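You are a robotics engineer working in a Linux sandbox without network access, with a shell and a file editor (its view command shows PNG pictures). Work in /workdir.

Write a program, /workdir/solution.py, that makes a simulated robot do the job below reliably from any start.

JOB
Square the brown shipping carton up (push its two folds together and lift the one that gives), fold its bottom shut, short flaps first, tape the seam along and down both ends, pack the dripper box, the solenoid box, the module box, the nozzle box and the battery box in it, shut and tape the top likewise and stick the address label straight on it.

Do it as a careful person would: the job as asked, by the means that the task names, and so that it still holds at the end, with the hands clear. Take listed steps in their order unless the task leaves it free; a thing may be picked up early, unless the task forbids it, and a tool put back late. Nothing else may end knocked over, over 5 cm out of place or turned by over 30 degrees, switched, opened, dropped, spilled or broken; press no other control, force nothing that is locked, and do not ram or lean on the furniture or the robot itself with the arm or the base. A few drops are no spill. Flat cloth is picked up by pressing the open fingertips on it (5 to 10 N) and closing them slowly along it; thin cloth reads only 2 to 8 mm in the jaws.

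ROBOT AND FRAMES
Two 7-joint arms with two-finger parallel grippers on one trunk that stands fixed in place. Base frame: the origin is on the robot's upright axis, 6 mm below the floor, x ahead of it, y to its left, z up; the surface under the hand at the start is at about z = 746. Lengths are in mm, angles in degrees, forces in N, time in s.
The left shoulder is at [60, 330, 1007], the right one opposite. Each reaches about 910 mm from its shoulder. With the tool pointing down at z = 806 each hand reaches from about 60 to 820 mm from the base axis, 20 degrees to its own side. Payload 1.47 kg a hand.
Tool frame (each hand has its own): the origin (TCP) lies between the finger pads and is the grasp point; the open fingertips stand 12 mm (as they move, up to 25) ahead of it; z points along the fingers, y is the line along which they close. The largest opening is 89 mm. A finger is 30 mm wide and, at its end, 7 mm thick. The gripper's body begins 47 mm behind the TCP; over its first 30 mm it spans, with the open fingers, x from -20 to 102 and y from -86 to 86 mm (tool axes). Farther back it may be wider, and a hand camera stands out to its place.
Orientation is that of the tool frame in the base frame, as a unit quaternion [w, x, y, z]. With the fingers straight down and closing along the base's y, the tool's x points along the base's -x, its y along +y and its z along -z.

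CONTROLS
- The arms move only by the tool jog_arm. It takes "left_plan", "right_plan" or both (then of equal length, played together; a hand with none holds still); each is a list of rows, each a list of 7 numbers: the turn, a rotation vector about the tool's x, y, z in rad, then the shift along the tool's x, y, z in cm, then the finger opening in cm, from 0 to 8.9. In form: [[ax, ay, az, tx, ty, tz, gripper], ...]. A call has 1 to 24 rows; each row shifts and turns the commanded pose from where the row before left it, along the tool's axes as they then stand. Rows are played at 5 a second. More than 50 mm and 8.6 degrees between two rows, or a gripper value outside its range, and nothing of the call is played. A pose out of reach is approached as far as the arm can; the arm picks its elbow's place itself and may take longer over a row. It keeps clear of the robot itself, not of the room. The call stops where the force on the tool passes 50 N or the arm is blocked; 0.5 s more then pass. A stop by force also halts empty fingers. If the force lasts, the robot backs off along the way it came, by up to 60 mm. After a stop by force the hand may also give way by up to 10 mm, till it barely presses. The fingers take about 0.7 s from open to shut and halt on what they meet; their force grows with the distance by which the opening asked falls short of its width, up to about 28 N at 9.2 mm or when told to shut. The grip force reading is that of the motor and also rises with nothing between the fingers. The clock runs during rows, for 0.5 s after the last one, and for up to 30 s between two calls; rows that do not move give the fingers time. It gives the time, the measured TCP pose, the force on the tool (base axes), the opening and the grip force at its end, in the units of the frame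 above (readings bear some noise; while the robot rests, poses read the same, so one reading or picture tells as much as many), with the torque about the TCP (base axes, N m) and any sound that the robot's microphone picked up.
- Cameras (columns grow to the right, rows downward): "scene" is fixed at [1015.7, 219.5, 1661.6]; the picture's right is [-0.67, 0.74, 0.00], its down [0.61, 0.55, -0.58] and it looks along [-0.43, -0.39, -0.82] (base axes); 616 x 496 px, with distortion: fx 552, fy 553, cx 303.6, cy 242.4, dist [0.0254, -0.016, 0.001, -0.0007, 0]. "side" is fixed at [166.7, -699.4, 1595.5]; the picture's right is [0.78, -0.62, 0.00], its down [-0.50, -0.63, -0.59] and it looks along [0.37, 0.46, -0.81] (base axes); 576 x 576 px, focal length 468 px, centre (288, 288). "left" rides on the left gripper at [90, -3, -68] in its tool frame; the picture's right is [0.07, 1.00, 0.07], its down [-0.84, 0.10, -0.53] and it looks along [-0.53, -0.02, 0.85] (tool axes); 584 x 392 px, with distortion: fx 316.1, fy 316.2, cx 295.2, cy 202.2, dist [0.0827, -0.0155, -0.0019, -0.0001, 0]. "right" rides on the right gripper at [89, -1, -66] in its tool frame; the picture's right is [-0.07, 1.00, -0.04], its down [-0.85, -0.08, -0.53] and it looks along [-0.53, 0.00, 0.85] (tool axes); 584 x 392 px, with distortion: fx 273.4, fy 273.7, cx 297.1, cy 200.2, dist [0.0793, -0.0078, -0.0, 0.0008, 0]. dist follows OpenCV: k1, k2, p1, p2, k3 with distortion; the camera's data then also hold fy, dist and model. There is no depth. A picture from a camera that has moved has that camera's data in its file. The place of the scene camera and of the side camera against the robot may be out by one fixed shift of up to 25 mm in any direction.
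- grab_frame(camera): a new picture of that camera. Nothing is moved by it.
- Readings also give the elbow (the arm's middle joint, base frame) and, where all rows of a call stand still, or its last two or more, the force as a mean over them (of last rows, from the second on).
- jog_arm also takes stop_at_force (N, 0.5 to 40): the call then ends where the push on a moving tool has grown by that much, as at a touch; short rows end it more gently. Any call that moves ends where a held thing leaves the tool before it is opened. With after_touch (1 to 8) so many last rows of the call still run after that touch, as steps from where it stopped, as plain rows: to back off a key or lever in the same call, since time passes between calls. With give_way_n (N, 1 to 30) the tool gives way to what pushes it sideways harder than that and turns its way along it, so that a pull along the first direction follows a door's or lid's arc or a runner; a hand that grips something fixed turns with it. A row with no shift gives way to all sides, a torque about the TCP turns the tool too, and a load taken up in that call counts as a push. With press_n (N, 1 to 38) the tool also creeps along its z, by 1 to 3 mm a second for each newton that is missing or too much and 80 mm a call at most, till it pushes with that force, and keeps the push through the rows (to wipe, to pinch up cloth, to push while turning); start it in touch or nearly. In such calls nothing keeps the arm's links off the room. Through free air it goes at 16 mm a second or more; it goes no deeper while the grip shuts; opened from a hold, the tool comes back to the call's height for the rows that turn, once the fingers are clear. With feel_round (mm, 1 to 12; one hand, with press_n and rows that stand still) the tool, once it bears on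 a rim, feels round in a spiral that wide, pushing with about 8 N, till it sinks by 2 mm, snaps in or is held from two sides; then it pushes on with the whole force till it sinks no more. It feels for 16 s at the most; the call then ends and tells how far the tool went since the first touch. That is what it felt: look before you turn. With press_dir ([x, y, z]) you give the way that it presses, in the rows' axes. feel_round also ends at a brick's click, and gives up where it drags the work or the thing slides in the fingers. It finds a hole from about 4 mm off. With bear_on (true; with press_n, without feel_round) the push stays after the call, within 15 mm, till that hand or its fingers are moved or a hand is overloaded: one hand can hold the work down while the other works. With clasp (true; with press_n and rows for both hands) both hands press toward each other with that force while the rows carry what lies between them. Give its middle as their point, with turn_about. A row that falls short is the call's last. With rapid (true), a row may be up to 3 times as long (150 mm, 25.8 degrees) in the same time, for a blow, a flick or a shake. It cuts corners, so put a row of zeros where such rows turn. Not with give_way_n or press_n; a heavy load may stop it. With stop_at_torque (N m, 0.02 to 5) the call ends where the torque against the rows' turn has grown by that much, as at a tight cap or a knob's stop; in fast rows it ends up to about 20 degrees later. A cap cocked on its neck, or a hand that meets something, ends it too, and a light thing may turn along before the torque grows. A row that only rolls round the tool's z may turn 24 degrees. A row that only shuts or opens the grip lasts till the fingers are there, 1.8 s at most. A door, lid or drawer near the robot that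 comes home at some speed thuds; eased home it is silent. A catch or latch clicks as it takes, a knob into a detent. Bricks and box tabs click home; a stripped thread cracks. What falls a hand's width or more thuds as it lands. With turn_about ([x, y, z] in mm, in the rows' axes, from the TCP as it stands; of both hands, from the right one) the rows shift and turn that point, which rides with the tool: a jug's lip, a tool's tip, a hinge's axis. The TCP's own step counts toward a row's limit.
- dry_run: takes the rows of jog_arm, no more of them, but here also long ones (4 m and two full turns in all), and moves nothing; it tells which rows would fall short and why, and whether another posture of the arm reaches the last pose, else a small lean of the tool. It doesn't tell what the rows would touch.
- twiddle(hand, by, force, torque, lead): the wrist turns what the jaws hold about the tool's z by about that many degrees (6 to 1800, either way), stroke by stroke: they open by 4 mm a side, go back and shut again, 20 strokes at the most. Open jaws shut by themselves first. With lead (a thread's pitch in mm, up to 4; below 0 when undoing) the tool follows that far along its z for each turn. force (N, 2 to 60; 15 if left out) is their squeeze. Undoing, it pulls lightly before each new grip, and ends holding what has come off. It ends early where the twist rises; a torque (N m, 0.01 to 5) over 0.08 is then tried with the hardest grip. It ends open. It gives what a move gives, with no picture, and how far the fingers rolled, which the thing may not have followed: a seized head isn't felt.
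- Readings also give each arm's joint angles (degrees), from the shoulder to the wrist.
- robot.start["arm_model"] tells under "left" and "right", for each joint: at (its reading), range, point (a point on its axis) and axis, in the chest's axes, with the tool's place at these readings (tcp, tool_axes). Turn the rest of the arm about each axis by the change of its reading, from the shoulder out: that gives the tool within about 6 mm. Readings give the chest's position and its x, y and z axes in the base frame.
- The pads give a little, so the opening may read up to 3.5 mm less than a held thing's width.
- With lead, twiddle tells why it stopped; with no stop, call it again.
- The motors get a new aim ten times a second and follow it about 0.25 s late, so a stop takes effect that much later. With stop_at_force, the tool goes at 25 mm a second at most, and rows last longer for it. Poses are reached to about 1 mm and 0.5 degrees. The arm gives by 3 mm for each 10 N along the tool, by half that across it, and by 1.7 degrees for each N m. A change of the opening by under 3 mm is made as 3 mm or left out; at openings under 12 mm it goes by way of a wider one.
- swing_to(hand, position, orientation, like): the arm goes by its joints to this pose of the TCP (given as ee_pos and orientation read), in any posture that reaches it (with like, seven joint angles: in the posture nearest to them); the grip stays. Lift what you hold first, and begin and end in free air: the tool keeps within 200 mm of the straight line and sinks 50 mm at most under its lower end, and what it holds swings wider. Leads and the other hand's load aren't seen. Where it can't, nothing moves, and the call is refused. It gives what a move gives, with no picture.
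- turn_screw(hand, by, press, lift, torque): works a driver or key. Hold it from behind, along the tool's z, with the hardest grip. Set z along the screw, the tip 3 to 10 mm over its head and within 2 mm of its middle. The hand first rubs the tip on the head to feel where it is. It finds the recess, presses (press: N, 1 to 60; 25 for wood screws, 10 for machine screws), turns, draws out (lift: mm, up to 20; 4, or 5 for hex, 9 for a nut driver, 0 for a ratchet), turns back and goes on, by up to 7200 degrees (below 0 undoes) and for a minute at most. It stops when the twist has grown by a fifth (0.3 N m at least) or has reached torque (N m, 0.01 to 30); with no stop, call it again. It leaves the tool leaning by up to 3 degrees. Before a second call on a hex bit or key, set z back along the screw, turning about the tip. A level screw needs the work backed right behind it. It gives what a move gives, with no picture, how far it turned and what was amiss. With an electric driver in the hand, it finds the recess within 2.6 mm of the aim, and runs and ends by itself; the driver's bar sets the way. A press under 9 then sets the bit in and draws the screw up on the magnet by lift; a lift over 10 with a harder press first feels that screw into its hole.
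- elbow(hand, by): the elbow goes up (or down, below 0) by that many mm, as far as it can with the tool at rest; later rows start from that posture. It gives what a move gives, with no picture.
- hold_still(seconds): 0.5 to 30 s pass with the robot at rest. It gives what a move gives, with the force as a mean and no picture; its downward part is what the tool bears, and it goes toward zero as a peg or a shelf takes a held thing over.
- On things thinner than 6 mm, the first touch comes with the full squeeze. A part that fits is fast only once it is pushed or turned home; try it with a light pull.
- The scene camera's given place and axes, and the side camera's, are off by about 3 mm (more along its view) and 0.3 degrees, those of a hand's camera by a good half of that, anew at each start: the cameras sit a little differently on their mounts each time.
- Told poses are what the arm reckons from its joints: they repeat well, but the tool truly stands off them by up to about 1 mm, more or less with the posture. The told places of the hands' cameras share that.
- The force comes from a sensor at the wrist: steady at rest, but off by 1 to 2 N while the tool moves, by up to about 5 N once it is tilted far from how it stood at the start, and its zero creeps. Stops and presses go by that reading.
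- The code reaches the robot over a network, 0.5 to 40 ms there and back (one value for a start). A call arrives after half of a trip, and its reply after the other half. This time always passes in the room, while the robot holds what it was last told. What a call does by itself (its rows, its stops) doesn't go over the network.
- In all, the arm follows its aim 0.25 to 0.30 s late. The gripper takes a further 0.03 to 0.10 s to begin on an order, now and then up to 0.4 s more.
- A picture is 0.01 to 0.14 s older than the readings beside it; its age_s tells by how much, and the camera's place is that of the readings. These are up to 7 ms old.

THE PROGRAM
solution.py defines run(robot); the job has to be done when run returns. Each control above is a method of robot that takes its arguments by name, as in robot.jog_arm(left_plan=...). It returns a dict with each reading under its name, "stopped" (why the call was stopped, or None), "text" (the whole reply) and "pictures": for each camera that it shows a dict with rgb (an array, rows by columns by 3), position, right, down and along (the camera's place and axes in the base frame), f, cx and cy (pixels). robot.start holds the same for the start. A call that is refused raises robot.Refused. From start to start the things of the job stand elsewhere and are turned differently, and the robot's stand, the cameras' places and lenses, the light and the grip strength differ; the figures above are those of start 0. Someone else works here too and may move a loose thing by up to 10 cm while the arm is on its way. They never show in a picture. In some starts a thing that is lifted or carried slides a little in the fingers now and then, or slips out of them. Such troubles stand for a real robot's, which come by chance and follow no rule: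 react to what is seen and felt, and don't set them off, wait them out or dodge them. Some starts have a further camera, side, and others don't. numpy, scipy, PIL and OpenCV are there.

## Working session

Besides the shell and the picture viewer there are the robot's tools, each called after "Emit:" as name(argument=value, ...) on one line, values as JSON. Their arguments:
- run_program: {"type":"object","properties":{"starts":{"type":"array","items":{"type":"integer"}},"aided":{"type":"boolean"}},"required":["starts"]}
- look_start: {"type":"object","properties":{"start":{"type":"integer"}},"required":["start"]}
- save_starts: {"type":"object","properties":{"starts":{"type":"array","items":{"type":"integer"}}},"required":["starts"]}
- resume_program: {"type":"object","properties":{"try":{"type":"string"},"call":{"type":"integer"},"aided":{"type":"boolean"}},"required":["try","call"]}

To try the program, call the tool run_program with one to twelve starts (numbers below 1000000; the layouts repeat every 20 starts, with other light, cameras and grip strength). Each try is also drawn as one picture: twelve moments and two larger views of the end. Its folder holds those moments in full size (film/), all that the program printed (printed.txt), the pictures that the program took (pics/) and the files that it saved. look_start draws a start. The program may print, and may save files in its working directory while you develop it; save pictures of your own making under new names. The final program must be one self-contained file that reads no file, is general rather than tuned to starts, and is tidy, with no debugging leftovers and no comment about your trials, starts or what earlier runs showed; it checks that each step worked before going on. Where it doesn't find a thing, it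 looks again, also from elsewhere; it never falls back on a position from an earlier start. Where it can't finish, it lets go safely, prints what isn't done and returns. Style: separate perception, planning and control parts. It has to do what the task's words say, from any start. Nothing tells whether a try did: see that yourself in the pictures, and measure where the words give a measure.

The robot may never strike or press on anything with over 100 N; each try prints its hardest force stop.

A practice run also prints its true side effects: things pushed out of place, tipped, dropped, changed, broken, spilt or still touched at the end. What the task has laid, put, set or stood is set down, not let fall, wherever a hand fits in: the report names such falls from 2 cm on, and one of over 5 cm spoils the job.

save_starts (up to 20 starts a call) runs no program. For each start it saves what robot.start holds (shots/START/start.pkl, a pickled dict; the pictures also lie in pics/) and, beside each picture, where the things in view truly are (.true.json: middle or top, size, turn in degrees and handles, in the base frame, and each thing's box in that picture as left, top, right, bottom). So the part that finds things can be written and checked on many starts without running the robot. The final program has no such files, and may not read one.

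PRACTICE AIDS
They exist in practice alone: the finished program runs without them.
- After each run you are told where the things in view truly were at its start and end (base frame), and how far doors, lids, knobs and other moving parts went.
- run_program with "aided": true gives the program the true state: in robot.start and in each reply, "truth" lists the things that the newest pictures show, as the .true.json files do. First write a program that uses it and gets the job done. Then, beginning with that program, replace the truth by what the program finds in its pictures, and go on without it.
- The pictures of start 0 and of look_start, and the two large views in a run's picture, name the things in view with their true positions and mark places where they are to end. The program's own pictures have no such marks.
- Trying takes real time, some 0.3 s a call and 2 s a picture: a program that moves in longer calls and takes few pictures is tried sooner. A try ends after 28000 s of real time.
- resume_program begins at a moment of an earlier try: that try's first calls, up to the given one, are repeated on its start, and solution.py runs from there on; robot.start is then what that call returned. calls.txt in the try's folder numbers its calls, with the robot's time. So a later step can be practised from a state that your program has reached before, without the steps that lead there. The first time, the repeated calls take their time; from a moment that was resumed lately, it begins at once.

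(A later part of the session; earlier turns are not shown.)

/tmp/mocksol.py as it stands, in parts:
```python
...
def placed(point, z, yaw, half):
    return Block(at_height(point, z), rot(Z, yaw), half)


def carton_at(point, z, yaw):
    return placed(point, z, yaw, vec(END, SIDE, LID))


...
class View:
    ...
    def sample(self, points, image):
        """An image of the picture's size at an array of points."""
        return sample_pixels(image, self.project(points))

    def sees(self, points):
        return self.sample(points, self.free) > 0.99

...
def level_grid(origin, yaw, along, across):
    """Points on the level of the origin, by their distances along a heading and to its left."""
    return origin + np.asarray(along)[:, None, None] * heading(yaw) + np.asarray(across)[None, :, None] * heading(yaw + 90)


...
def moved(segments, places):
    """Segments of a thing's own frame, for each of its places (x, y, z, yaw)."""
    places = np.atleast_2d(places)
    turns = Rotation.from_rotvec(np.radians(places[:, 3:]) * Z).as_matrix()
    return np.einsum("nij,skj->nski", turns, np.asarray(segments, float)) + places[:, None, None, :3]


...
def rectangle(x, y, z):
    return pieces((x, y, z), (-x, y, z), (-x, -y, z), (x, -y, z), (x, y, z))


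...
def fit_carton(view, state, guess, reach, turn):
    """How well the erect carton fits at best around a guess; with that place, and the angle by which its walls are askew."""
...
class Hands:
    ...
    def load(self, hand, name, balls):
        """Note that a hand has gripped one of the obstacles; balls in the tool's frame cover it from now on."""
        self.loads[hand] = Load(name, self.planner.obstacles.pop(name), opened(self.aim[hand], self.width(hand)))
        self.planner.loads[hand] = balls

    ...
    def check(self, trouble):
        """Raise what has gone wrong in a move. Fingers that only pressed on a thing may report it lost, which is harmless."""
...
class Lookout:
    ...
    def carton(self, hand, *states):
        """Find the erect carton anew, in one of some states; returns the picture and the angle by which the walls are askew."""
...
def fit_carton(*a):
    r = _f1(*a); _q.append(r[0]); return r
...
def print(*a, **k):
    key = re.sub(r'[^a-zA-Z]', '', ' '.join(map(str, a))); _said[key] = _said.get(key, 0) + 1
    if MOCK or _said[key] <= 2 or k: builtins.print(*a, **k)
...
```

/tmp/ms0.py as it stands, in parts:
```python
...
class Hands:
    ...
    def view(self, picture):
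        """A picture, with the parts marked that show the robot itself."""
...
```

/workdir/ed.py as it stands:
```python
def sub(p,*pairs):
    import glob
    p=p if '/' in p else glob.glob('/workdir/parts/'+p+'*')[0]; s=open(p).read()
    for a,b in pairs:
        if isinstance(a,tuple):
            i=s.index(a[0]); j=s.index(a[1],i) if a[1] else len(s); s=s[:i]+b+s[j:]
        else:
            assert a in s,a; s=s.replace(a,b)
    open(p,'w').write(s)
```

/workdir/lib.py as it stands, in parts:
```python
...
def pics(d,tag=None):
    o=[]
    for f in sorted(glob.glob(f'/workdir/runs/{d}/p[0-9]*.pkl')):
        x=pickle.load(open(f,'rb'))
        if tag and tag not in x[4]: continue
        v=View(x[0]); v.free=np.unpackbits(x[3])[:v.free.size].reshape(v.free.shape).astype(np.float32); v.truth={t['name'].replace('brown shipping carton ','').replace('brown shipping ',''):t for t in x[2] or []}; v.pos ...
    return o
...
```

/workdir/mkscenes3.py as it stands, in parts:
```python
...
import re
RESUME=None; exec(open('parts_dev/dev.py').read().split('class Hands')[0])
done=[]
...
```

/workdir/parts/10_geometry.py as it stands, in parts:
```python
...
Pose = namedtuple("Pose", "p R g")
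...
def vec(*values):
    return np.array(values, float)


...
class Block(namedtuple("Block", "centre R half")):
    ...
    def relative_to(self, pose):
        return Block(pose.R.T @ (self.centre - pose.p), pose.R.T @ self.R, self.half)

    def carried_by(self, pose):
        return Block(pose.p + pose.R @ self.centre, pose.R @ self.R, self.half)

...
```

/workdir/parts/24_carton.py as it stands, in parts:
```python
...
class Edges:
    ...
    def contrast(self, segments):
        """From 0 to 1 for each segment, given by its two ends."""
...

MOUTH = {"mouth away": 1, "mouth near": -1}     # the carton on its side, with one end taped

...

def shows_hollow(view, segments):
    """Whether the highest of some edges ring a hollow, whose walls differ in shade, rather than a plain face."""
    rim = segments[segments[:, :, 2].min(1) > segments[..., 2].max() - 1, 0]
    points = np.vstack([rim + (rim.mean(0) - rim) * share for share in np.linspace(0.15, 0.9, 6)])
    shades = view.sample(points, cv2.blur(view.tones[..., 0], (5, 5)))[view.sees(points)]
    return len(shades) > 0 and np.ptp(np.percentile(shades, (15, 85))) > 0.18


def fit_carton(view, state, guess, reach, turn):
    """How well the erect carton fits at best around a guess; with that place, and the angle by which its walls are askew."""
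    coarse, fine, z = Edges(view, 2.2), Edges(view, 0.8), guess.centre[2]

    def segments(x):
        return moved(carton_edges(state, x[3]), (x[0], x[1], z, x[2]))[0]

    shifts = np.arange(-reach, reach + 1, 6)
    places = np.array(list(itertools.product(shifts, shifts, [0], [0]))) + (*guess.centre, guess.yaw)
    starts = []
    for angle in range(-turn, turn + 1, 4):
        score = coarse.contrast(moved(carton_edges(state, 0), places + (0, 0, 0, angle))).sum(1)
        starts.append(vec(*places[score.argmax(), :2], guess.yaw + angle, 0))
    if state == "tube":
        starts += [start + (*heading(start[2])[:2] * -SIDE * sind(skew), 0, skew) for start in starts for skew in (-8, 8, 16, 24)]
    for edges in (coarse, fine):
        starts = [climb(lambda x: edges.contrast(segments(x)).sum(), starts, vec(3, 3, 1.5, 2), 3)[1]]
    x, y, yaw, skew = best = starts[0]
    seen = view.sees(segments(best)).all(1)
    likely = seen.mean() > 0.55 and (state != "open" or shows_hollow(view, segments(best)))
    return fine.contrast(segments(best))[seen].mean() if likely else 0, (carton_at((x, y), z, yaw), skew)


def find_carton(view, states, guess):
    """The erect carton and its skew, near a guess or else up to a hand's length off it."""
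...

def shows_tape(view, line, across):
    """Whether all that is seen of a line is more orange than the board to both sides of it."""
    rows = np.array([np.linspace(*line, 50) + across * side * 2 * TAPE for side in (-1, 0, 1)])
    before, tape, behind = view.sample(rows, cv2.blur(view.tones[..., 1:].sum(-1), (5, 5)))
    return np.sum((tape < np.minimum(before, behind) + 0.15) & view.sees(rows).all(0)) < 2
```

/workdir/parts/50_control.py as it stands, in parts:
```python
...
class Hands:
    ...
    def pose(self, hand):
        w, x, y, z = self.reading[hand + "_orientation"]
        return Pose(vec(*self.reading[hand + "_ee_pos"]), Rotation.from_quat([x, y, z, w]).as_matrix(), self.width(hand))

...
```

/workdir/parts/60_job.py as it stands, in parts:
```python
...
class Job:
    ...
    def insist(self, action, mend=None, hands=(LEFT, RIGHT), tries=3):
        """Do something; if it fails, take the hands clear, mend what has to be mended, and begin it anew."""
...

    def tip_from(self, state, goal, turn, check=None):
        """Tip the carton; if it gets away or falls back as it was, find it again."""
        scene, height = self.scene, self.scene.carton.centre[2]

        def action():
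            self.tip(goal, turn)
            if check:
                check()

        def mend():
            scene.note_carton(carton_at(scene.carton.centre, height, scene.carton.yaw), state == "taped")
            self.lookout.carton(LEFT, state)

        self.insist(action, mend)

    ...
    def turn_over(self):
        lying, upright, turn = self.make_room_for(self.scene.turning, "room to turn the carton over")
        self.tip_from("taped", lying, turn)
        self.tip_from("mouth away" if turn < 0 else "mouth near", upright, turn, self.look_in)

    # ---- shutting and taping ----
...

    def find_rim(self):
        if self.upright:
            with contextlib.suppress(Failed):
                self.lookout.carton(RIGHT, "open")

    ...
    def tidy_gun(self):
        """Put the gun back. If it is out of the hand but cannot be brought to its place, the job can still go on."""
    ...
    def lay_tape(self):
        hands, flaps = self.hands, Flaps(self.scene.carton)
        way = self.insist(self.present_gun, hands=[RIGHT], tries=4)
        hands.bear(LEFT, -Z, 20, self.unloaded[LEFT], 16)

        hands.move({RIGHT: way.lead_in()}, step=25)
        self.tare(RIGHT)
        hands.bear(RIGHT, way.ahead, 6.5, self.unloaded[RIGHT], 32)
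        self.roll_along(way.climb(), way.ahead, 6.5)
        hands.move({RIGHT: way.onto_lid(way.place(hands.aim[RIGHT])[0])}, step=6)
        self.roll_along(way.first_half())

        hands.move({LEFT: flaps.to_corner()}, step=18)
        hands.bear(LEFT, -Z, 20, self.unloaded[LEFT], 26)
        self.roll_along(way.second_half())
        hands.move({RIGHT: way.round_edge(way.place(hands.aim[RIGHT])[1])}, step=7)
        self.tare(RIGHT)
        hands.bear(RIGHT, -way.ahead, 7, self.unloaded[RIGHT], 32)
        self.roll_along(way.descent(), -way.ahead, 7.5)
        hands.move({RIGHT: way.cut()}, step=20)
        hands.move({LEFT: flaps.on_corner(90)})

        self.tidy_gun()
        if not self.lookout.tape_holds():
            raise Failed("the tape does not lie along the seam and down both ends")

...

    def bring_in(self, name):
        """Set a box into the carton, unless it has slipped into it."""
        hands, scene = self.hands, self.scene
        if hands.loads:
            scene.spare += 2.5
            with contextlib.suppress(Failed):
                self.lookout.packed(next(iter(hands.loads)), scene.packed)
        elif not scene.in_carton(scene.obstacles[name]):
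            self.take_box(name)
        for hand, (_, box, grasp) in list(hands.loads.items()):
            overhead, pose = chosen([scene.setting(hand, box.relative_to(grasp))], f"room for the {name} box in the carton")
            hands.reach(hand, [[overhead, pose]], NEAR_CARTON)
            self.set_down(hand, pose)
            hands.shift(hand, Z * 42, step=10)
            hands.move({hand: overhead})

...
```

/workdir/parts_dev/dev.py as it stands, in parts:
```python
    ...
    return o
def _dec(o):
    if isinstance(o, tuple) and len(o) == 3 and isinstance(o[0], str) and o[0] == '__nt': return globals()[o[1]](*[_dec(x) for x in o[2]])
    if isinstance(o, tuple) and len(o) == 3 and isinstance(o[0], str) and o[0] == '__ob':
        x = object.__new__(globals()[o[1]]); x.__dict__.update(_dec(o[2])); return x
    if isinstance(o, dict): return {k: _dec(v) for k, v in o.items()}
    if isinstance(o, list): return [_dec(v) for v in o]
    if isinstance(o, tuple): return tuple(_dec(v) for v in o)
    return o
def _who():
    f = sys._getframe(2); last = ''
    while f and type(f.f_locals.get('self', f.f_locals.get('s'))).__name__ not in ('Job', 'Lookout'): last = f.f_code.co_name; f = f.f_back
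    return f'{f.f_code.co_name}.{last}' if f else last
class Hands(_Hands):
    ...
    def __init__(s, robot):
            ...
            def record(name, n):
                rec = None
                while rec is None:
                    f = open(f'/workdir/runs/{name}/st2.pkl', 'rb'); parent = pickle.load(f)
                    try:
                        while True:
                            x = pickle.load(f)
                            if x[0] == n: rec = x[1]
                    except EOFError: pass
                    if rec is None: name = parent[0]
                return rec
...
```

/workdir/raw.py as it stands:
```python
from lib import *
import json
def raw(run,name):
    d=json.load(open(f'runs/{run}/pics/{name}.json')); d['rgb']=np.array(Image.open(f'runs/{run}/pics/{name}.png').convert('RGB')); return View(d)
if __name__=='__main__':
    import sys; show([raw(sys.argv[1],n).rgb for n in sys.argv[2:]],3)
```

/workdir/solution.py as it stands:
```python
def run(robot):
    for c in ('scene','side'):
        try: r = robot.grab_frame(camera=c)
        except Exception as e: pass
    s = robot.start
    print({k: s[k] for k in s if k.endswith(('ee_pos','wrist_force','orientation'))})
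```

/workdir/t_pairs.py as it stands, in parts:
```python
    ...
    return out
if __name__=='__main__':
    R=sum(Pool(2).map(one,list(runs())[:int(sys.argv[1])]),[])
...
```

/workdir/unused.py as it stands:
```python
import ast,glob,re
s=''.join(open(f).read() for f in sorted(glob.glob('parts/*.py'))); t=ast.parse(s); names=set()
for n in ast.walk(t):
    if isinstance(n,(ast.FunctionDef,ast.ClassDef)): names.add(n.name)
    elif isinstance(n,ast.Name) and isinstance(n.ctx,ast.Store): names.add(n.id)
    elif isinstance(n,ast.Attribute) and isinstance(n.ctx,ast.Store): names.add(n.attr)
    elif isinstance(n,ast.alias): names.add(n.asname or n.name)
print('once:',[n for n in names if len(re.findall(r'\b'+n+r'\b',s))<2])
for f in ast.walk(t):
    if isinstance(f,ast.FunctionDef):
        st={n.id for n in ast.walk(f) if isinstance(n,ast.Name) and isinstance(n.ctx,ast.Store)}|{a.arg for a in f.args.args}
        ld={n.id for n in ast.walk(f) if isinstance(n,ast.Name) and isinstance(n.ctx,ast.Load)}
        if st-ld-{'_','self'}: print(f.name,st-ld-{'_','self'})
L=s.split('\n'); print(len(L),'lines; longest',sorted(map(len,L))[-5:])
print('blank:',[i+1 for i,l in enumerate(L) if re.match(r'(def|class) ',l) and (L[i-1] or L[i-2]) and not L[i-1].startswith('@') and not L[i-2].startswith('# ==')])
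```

View /workdir/v/a.png

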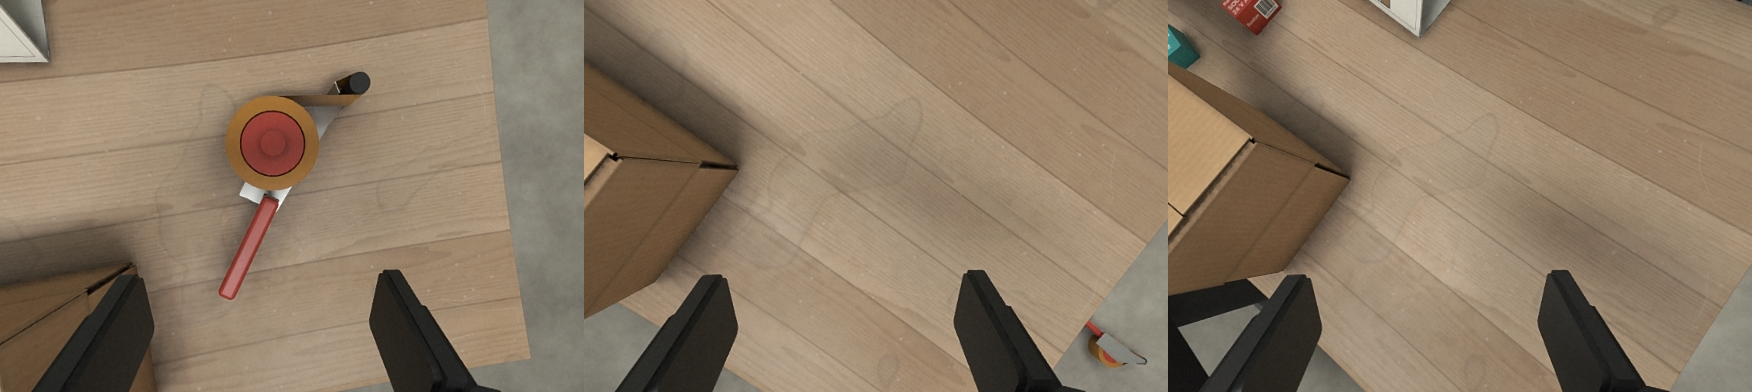

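```bash
cd /workdir && cat parts/*.py > solution.py; grep -n "class Block" -A62 parts/10_geometry.py | grep -A7 "def inset\|def distance"; grep -n "^def gun_balls" -A6 parts/*.py;  grep -n "^GUN_" parts/*.py | cut -c1-170; cat > t_edge.py <<'E'
"""how near the bench's edges loads are carried in recorded dev runs"""
from lib import *
import sys
src=open('parts_dev/dev.py').read(); exec(src[src.index('def _dec'):src.index('def _who')])
def states(d):
    f=open(d+'/st2.pkl','rb'); pickle.load(f)
    try:
        while True: n,x=pickle.load(f); yield n,_dec(x)
    except EOFError: return
if __name__=='__main__':
  for d in sorted(sum((glob.glob('runs/'+g) for g in sys.argv[1:]),[])):
    if not glob.glob(d+'/st2.pkl'): continue
    out=[]; cur={}
    for n,(aim,T,S,s0,ob,lo,rd,js) in states(d):
        L=S.get('loads',{})
        for h in list(cur):
            if h not in L:
                c=cur.pop(h)
                if c[1]<45: out.append(f'{c[0][:3]}#{c[2]}:{c[1]:.0f}')
        for h,l in L.items():
            b=js[1]['bench']; w,x,y,z=rd[h+'_orientation']; p=Pose(vec(*rd[h+'_ee_pos']),Rotation.from_quat([x,y,z,w]).as_matrix(),0)
            c=l.source.relative_to(l.grasp).carried_by(p).centre
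            e=(b.half-np.abs((c-b.centre)@b.R))[:2].min()
            if e<cur.get(h,(0,999))[1]: cur[h]=(l.name,e,n)
    print(d[5:].replace('start',''),*out)
E
python3 t_edge.py '07[6-9]*' '08[018]*' '096*'
```

```text
141-    def distance(self, points):
142-        beyond = np.abs((points - self.centre) @ self.R) - self.half
143-        return np.linalg.norm(np.maximum(beyond, 0), axis=-1) + np.minimum(beyond.max(-1), 0)
144-
145-    def inset(self, point):
146-        """How far a point lies within the block's sides, whatever its height."""
147-        return (self.half - np.abs((point - self.centre) @ self.R))[:2].min()
148-
149-    def corners(self):
150-        return self.outward(np.array(list(itertools.product((-1, 1), repeat=3))) * self.half)
151-
152-    def points(self, pitch):
parts/40_moves.py:293:def gun_balls(held):
parts/40_moves.py-294-    spots = ((38, -9, 62), (100, 30, 32), (138, 45, 32), (-100, 15, 22), (-135, 15, 22))
parts/40_moves.py-295-    return np.array([[*held.at(x, y, 0), radius] for x, y, radius in spots])
parts/40_moves.py-296-
parts/40_moves.py-297-
parts/40_moves.py-298-class TapeRun:
parts/40_moves.py-299-    """The way of the gun's roller: up the right wall, along the seam and down the left wall.
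parts/10_geometry.py:206:GUN_HALF, GUN_GRIP, GUN_ROLL, GUN_ROLLER = vec(154, 63, 29), vec(-58, 16.5, 0), vec(38, -9, 0), vec(143, 52, 0)
parts/10_geometry.py:207:GUN_HOIST, GUN_PIVOT, GUN_REST = vec(-105, 16.5, 0), vec(-40, 16.5, 18), 46.5
parts/10_geometry.py:208:GUN_AXLE = 58       # height of the roll's axle when the gun stands on edge
parts/22_things.py:124:GUN_HUB = "red", GUN_ROLL + circle(38) - 26 * Z
parts/22_things.py:125:GUN_HUB_BACK = "red", GUN_ROLL + circle(38)[14:23] + 24 * Z
parts/22_things.py:126:GUN_TAPE = "orange", np.vstack([GUN_ROLL + circle(55) + side * TAPE * Z for side in (-1, 1)])
parts/22_things.py:127:GUN_PLATE = "grey", np.array([(-41, -21, 28), (64, -21, 28), (143, 52, 28), (-41, 35, 28)])
parts/22_things.py:128:GUN_HANDLE, GUN_NECK, GUN_BUTT = (("red", spanning(x, (6.5, 26.5), (-14, 14)).corners())
parts/22_things.py:130:GUN_RESTS = {"flat": (rot(X, 180), GUN_HALF[2], (GUN_HUB, GUN_HANDLE)),
076_111
076_61
076_65
076_96
077_96
078_62
078_66
078_68
078_93
079_60
079_67
079_72
079_82
080_64
080_74
080_77 noz#311:39
080_92
081_79
081_83
081_86
081_98
088_407
088_409
096_452
096_453
```

```bash
cd /workdir; sed -n 420,520p parts/60_job.py; cat > t_hollow.py <<'E'
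from t_edge import *
from raw import raw
def measures(view,c):
    rim=moved(rectangle(END,SIDE,0),(*c.centre[:2],c.top,c.yaw))[0][:,0]
    pts=np.vstack([rim+(rim.mean(0)-rim)*s for s in np.linspace(.15,.9,6)])
    sh=view.sample(pts,cv2.blur(view.tones[...,0],(5,5)))[view.sees(pts)]
    g=level_grid(rim.mean(0),c.yaw,np.arange(-96,97,4),np.arange(-76,77,4)); seen=view.sees(g)
    t=view.sample(g,cv2.blur(view.tones[...,0],(5,5)))[seen]; xy=(g[seen]-rim.mean(0))[:,:2]/100
    A=np.column_stack([np.ones(len(xy)),xy]); r=t-A@np.linalg.lstsq(A,t,rcond=None)[0]
    return np.ptp(np.percentile(sh,(15,85))), np.ptp(np.percentile(r,(15,85))), np.ptp(np.percentile(r,(5,95))), np.median(t), seen.mean()
if __name__=='__main__':
  np.set_printoptions(precision=2)
  R={}
  for d in sorted(sum((glob.glob('runs/'+g) for g in sys.argv[1:]),[])):
    st=dict(states(d))
    for v in pics(d[5:],'carton'):
        n=int(v.file.split('/p')[-1][:4])
        if n not in st: continue
        c=st[n][4]['carton']; tag=v.tag[v.tag.index('carton')-1]
        if tag in('action','look_in','packed','bring_in','open_up','mend','find_rim'): R.setdefault(tag,[]).append(measures(v,c))
  for k,x in R.items(): print(k,len(x),*np.percentile(x,(0,5,50,95,100),axis=0).T)
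  for n in '254 283 287 295'.split():
    v=raw('095_start452',n+'_left'); print(n,np.array(measures(v,placed(vec(393,-226,0),828,-90,vec(112,92,92)))))
  v=raw('095_start452','254_left'); print(fit_carton(v,'open',carton_at((491,-224),784,-90),24,8),fit_carton(v,'open',carton_at((491,-224),784,-90),126,32))
E
python3 t_hollow.py '07[6-9]*' '08[018]*' '096*'
```

```text
        hands, scene = self.hands, self.scene
        if hands.loads:
            scene.spare += 2.5
            with contextlib.suppress(Failed):
                self.lookout.packed(next(iter(hands.loads)), scene.packed)
        elif not scene.in_carton(scene.obstacles[name]):
            self.take_box(name)
        for hand, (_, box, grasp) in list(hands.loads.items()):
            overhead, pose = chosen([scene.setting(hand, box.relative_to(grasp))], f"room for the {name} box in the carton")
            hands.reach(hand, [[overhead, pose]], NEAR_CARTON)
            self.set_down(hand, pose)
            hands.shift(hand, Z * 42, step=10)
            hands.move({hand: overhead})

    def pack(self, name):
        hands, scene = self.hands, self.scene
        scene.spare = 0
        self.insist(partial(self.bring_in, name), tries=5)
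        del scene.obstacles[name]
        nearest = min(OTHER, key=lambda hand: norm(hands.pose(hand).p - scene.carton.centre))
        self.insist(partial(self.lookout.packed, nearest, [name]))

    # ---- labelling ----

    def take_label(self):
        hands, label = self.hands, self.lookout.label()
        back = -label.R[:, 0]
        paths = ranked(self.scene.label_paths(self.scene.carton))
        _, before, grasp = paths[hands.reach(LEFT, paths, NEAR_LABEL)]
        hands.move({LEFT: before})
        if hands.move({LEFT: grasp}, step=10, touch=6):
            hands.move({LEFT: before})
            raise Failed("the fingers have met the label feeder")
        hands.grip(LEFT, 0)
        hands.load(LEFT, "label", np.array([(x, 0, z, 32) for x in (-25, 25) for z in (45, 95)]))
        hands.shift(LEFT, (back + Z) * 30, step=4)
        hands.shift(LEFT, back * 20 + Z * 90, step=15)
        if share([hands.look(LEFT)], "white", Block(label.at(10, 0, 0), label.R, vec(30, 40, 0)).points(8)) > 0.4:
            hands.unload(LEFT)
            raise Failed("the label has stayed on the feeder")

    def press_label(self, way, along, across=0):
        self.hands.move({RIGHT: [shifted(self.hands.aim[RIGHT], Z * 12), way.pressing(along, across, 12), way.pressing(along, across)]}, step=15)
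        self.hands.bear(RIGHT, -Z, 9, self.unloaded[RIGHT], 12)

    def stick_label(self):
        hands, scene = self.hands, self.scene
        self.insist(self.take_label, hands=[LEFT])
        flip = np.sign(hands.loads[LEFT].grasp.R[2, 1])
        ways = [Labelling(scene.carton, side, flip) for side in (-1, 1)]
        way = ways[hands.reach(LEFT, [way.path() for way in ways], NEAR_CARTON)]
        hands.approach(RIGHT, [[way.pressing(120, 0, 70), way.pressing(38), way.pressing(-38)]],
                       (*NEAR_CARTON, LEFT), hands.bulk(LEFT, way.laying()))
        self.tare(RIGHT)
        hands.move({LEFT: way.laying()}, step=8)
        self.press_label(way, 38)
        self.press_label(way, 10)
        hands.unload(LEFT)
        hands.move({LEFT: way.leaving()}, step=8)
        for along, across in ((-38, 0), (-38, 30), (0, 30), (38, 30), (38, -30), (0, -30), (-38, -30)):
            self.press_label(way, along, across)
        hands.shift(RIGHT, Z * 90)
        if not label_lies_at(self.lookout.picture(RIGHT, way.place.centre, 280), way.place):
            raise Failed("the label does not lie straight on the carton")

open_up 24 [0.02 0.02 0.03 0.12 0.14] [0.03 0.03 0.05 0.09 0.09] [0.07 0.07 0.08 0.13 0.14] [4.67 4.69 4.87 5.01 5.08] [1. 1. 1. 1. 1.]
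action 24 [0.28 0.32 0.73 0.92 0.94] [0.39 0.4  0.67 0.76 0.84] [0.72 0.8  1.21 1.32 1.42] [3.9  4.07 4.2  4.4  4.43] [0.99 1.   1.   1.   1.  ]
look_in 34 [0.08 0.08 0.62 0.82 0.9 ] [0.06 0.07 0.69 0.84 0.87] [0.1  0.12 1.09 1.25 1.29] [4.1  4.13 4.39 4.98 5.02] [1. 1. 1. 1. 1.]
packed 92 [0.5  0.56 0.71 0.84 0.91] [0.53 0.69 0.78 0.89 0.92] [1.1  1.13 1.29 1.58 1.69] [3.8  4.   4.2  4.45 4.62] [0.97 1.   1.   1.   1.  ]
mend 2 [0.11 0.11 0.12 0.12 0.12] [0.11 0.11 0.11 0.11 0.11] [0.18 0.18 0.18 0.19 0.19] [4.95 4.95 4.96 4.96 4.96] [1. 1. 1. 1. 1.]
254 [0.23 0.11 0.19 4.8  1.  ]
283 [0.15 0.26 0.32 4.74 1.  ]
287 [0.28 0.26 0.38 4.75 1.  ]
295 [0.15 0.25 0.32 4.77 1.  ]
(np.float64(0.3857322565165537), (Block(centre=array([ 478.04, -225.48,  784.  ]), R=array([[ 0.03,  1.  ,  0.  ],
       [-1.  ,  0.03,  0.  ],
       [ 0.  ,  0.  ,  1.  ]]), half=array([112.,  92.,  48.])), np.float64(1.8545051673006259))) (np.float64(0.6983535056022814), (Block(centre=array([ 392.31, -226.32,  784.  ]), R=array([[ 0.,  1.,  0.],
       [-1.,  0.,  0.],
       [ 0.,  0.,  1.]]), half=array([112.,  92.,  48.])), np.float64(-0.8876227836442692)))
```

```bash
cd /workdir && python3 - <<'E'
from ed import sub
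s=open('parts/24_carton.py').read()
old=s[s.index('def shows_hollow'):s.index('def fit_carton')]
tape=s[s.index('def shows_tape'):]
sub('24',(tape,''))
sub('24',(old,tape.rstrip()+'''


def shows_hollow(view, middle, yaw):
    """Whether the carton's upper side is its mouth, with inner walls that differ in shade more than the light's fall explains."""
    grid = level_grid(middle, yaw, np.arange(-96, 97, 4), np.arange(-76, 77, 4))
    seen = view.sees(grid)
    if seen.mean() < 0.3:
        return False
    points, shades = grid[seen], view.sample(grid, cv2.blur(view.tones[..., 0], (5, 5)))[seen]
    return np.ptp(np.percentile(shades - points @ np.linalg.lstsq(points, shades, rcond=None)[0], (5, 95))) > 0.45


def shows_side(view, state, carton):
    """Whether the right side is up. The outline is much the same for all of them."""
    if state in MOUTH:
        left, middle, right = (carton.at(x, MOUTH[state] * (STANDING - SIDE), SIDE) for x in (-60, 0, 60))
        return not shows_hollow(view, middle, carton.yaw) and not shows_tape(view, (left, right), carton.R[:, 1])
    return state != "open" or shows_hollow(view, carton.at(0, 0, STANDING), carton.yaw)


'''),
('''    seen = view.sees(segments(best)).all(1)
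    likely = seen.mean() > 0.55 and (state != "open" or shows_hollow(view, segments(best)))
    return fine.contrast(segments(best))[seen].mean() if likely else 0, (carton_at((x, y), z, yaw), skew)
''','''    carton, seen = carton_at((x, y), z, yaw), view.sees(segments(best)).all(1)
    likely = seen.mean() > 0.55 and shows_side(view, state, carton)
    return fine.contrast(segments(best))[seen].mean() if likely else 0, (carton, skew)
'''))
sub('60',('''    def tip_from(self, state, goal, turn, check=None):''','''    def tip_from(self, state, goal, turn, check):'''),
('''            if check:
                check()
''','''            check()
'''),
('''        self.tip_from("taped", lying, turn)
        self.tip_from("mouth away" if turn < 0 else "mouth near", upright, turn, self.look_in)
''','''        on_side = "mouth away" if turn < 0 else "mouth near"
        self.tip_from("taped", lying, turn, partial(self.lookout.carton, LEFT, on_side))
        self.tip_from(on_side, upright, turn, self.look_in)
'''),
('''        self.tidy_gun()
        self.insist(self.fold_long)
''','''        """Prepare for a new strip of tape, unless the gun is gone."""
        self.tidy_gun()
        self.lookout.gun()
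        self.insist(self.fold_long)
'''))
E
tail -5 parts/24_carton.py | cat -A | cut -c1-80; python3 unused.py; cat mk; cat > t_side.py <<'E'
from t_edge import *
from raw import raw
R={}
for d in sorted(sum((glob.glob('runs/'+g) for g in sys.argv[1:]),[])):
    st=dict(states(d))
    for v in pics(d[5:],'carton'):
        n=int(v.file.split('/p')[-1][:4])
        if n not in st: continue
        c=st[n][7][1]['carton']; b=st[n][4]['carton']; tag=v.tag[v.tag.index('carton')-1]
        o=carton_at(b.centre,b.top-STANDING,b.yaw); l=carton_at(b.at(0,-45,0),b.top-SIDE,b.yaw)
        R.setdefault(tag,[]).append((shows_side(v,'open',o),shows_side(v,'mouth away',l)))
for k,x in R.items(): print(k,len(x),np.sum(x,0))
v=raw('095_start452','254_left')
print(find_carton(v,['open'],carton_at((491,-224),784,-90)),find_carton(v,['mouth near'],carton_at((491,-224),828,-90)))
E
python3 t_side.py '07[6-9]*' '08[018]*' '096*'
```

```text
        if quality > 0.72:$
            break$
    return result if quality > 0.6 else None$
$
$
once: []
2590 lines; longest [136, 136, 139, 139, 145]
blank: []
#!/bin/bash
# mk k... : mock (k<20 plain, <1000 disturbed, >=1000 mixed layouts); prints only what went wrong
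cp solution.py /tmp/keep.py; ./b mockjob; mv solution.py /tmp/mocksol.py; cp /tmp/keep.py solution.py
printf '%s\n' "$@" | xargs -P 2 -I{} sh -c 'OMP_NUM_THREADS=1 OPENBLAS_NUM_THREADS=1 timeout 400 python3 mock.py {} > /tmp/mk{}.txt 2>&1'
python3 - "$@" <<'P'
import sys,re
ok=0
for k in sys.argv[1:]:
    t=open(f'/tmp/mk{k}.txt').read(); good='label on' in t; ok+=good
    ex=[re.sub(r':\d+|insist > |_approach > |> approach ','',re.sub(r':\d+','',l))[4:130] for l in t.splitlines() if l.startswith('EXC')]
    ag=sorted({l[14:50] for l in t.splitlines() if l.startswith('trying') and 'not seen between' not in l}); hit=[l.split(' ',2)[2] for l in t.splitlines() if ' HIT ' in l]
    if not good or ag or hit: print(k,'ok' if good else 'FAIL '+(ex[0] if ex else t[-100:]),ag if good and ag else '',hit[:2] or '')
print(ok,'of',len(sys.argv)-1)
P
open_up 24 [ 0 24]
action 24 [24  0]
fold_long 48 [ 0 46]
tape_holds 45 [0 1]
look_in 34 [22 12]
packed 92 [92  0]
mend 2 [0 2]
None (Block(centre=array([ 438.3, -226.6,  828. ]), R=array([[ 0.,  1.,  0.],
       [-1.,  0.,  0.],
       [ 0.,  0.,  1.]]), half=array([112.,  92.,  48.])), np.float64(-0.18307426594648568))
```

```bash
cd /workdir; cat parts/*.py > solution.py; timeout 570 ./mk 0 1 2 3 4 5 6 7 8 9 10 11 12 13 14 15 16 17 18 19
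```

```text
15 ok ['left hand out of reach'] 
20 of 20
```

```bash
cd /workdir; grep -n -B4 -A4 "out of reach" /tmp/mk15.txt | cut -c1-220 | head -30; python3 -c "
import re
s=open('solution.py').read(); import glob; print(s==''.join(open(f).read() for f in sorted(glob.glob('parts/*.py'))))"; cat parts/70_run.py; grep -n "^def gun_offset" -A22 parts/22_things.py | head -40
```

```text
6-== #85 cpu6 fold the bottom shut
7-== #132 cpu7 tape the bottom
8-  chose room to turn t 19 ([480.0, -195.0], -85)
9-== #158 cpu11 turn the carton over
10:#165 {'left hand out of reach': 1}
11:trying again: left hand out of reach
12:#166 {'left hand out of reach': 1}
13-== #179 cpu13 pack the dripper box
14-== #196 cpu14 pack the solenoid box
15-== #211 cpu17 pack the module box
16-  chose way to take th 9 
True


def run(robot):
    job = Job(Hands(robot))
    steps = job.steps()
    for index, (_, step) in enumerate(steps):
        try:
            step()
        except (Failed, robot.Refused) as trouble:
            job.let_go()
            print(f"gave up: {trouble}")
            print("not done: " + "; ".join(name for name, _ in steps[index:]))
            return
    job.clear_hands()
    print("the carton is packed, taped and labelled")
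139:def gun_offset(view, gun):
140-    """How far the gun between the fingers has shifted along and across its handle, and how much it droops."""
141-    view.uncover()
142-    red = colour_outlines([view], "red")
143-    score, best = climb(lambda x: sum(red.weight(drooped(gun, *x).outward(part), gun.centre) for _, part in (GUN_HUB, GUN_NECK)),
144-                        [vec(along, 0, droop) for along in range(-30, 31, 10) for droop in range(-8, 45, 4)], vec(3, 1, 2))
145-    return best if score > 1500 else np.full(3, np.inf)
146-
147-
148-def find_gun(views, level, rest="flat"):
149-    """The tape gun as it rests in a given way. For one on edge, which edge is left open."""
150-    attitude, height, parts = GUN_RESTS[rest]
151-    outlines = {colour: colour_outlines(views, colour) for colour, _ in parts}
152-    main_colour, middle = parts[0][0], parts[0][1].mean(0)
153-    z = level + height + attitude[2] @ (middle - GUN_ROLL)
154-
155-    def gun_of(x):
156-        R = rot(Z, x[2]) @ attitude
157-        return Block(at_height(x, z) - R @ middle, R, GUN_HALF)
158-
159-    found = []
160-    for seed in seeds(views, [colour_masks(view)[main_colour] for view in views], z, 1300, 50, 4):
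161-        score, best = climb(lambda x: sum(outlines[colour].weight(gun_of(x).outward(part), seed) for colour, part in parts),
```

```bash
cd /workdir && cp solution.py final_v6.py
```

```text
(no output)
```

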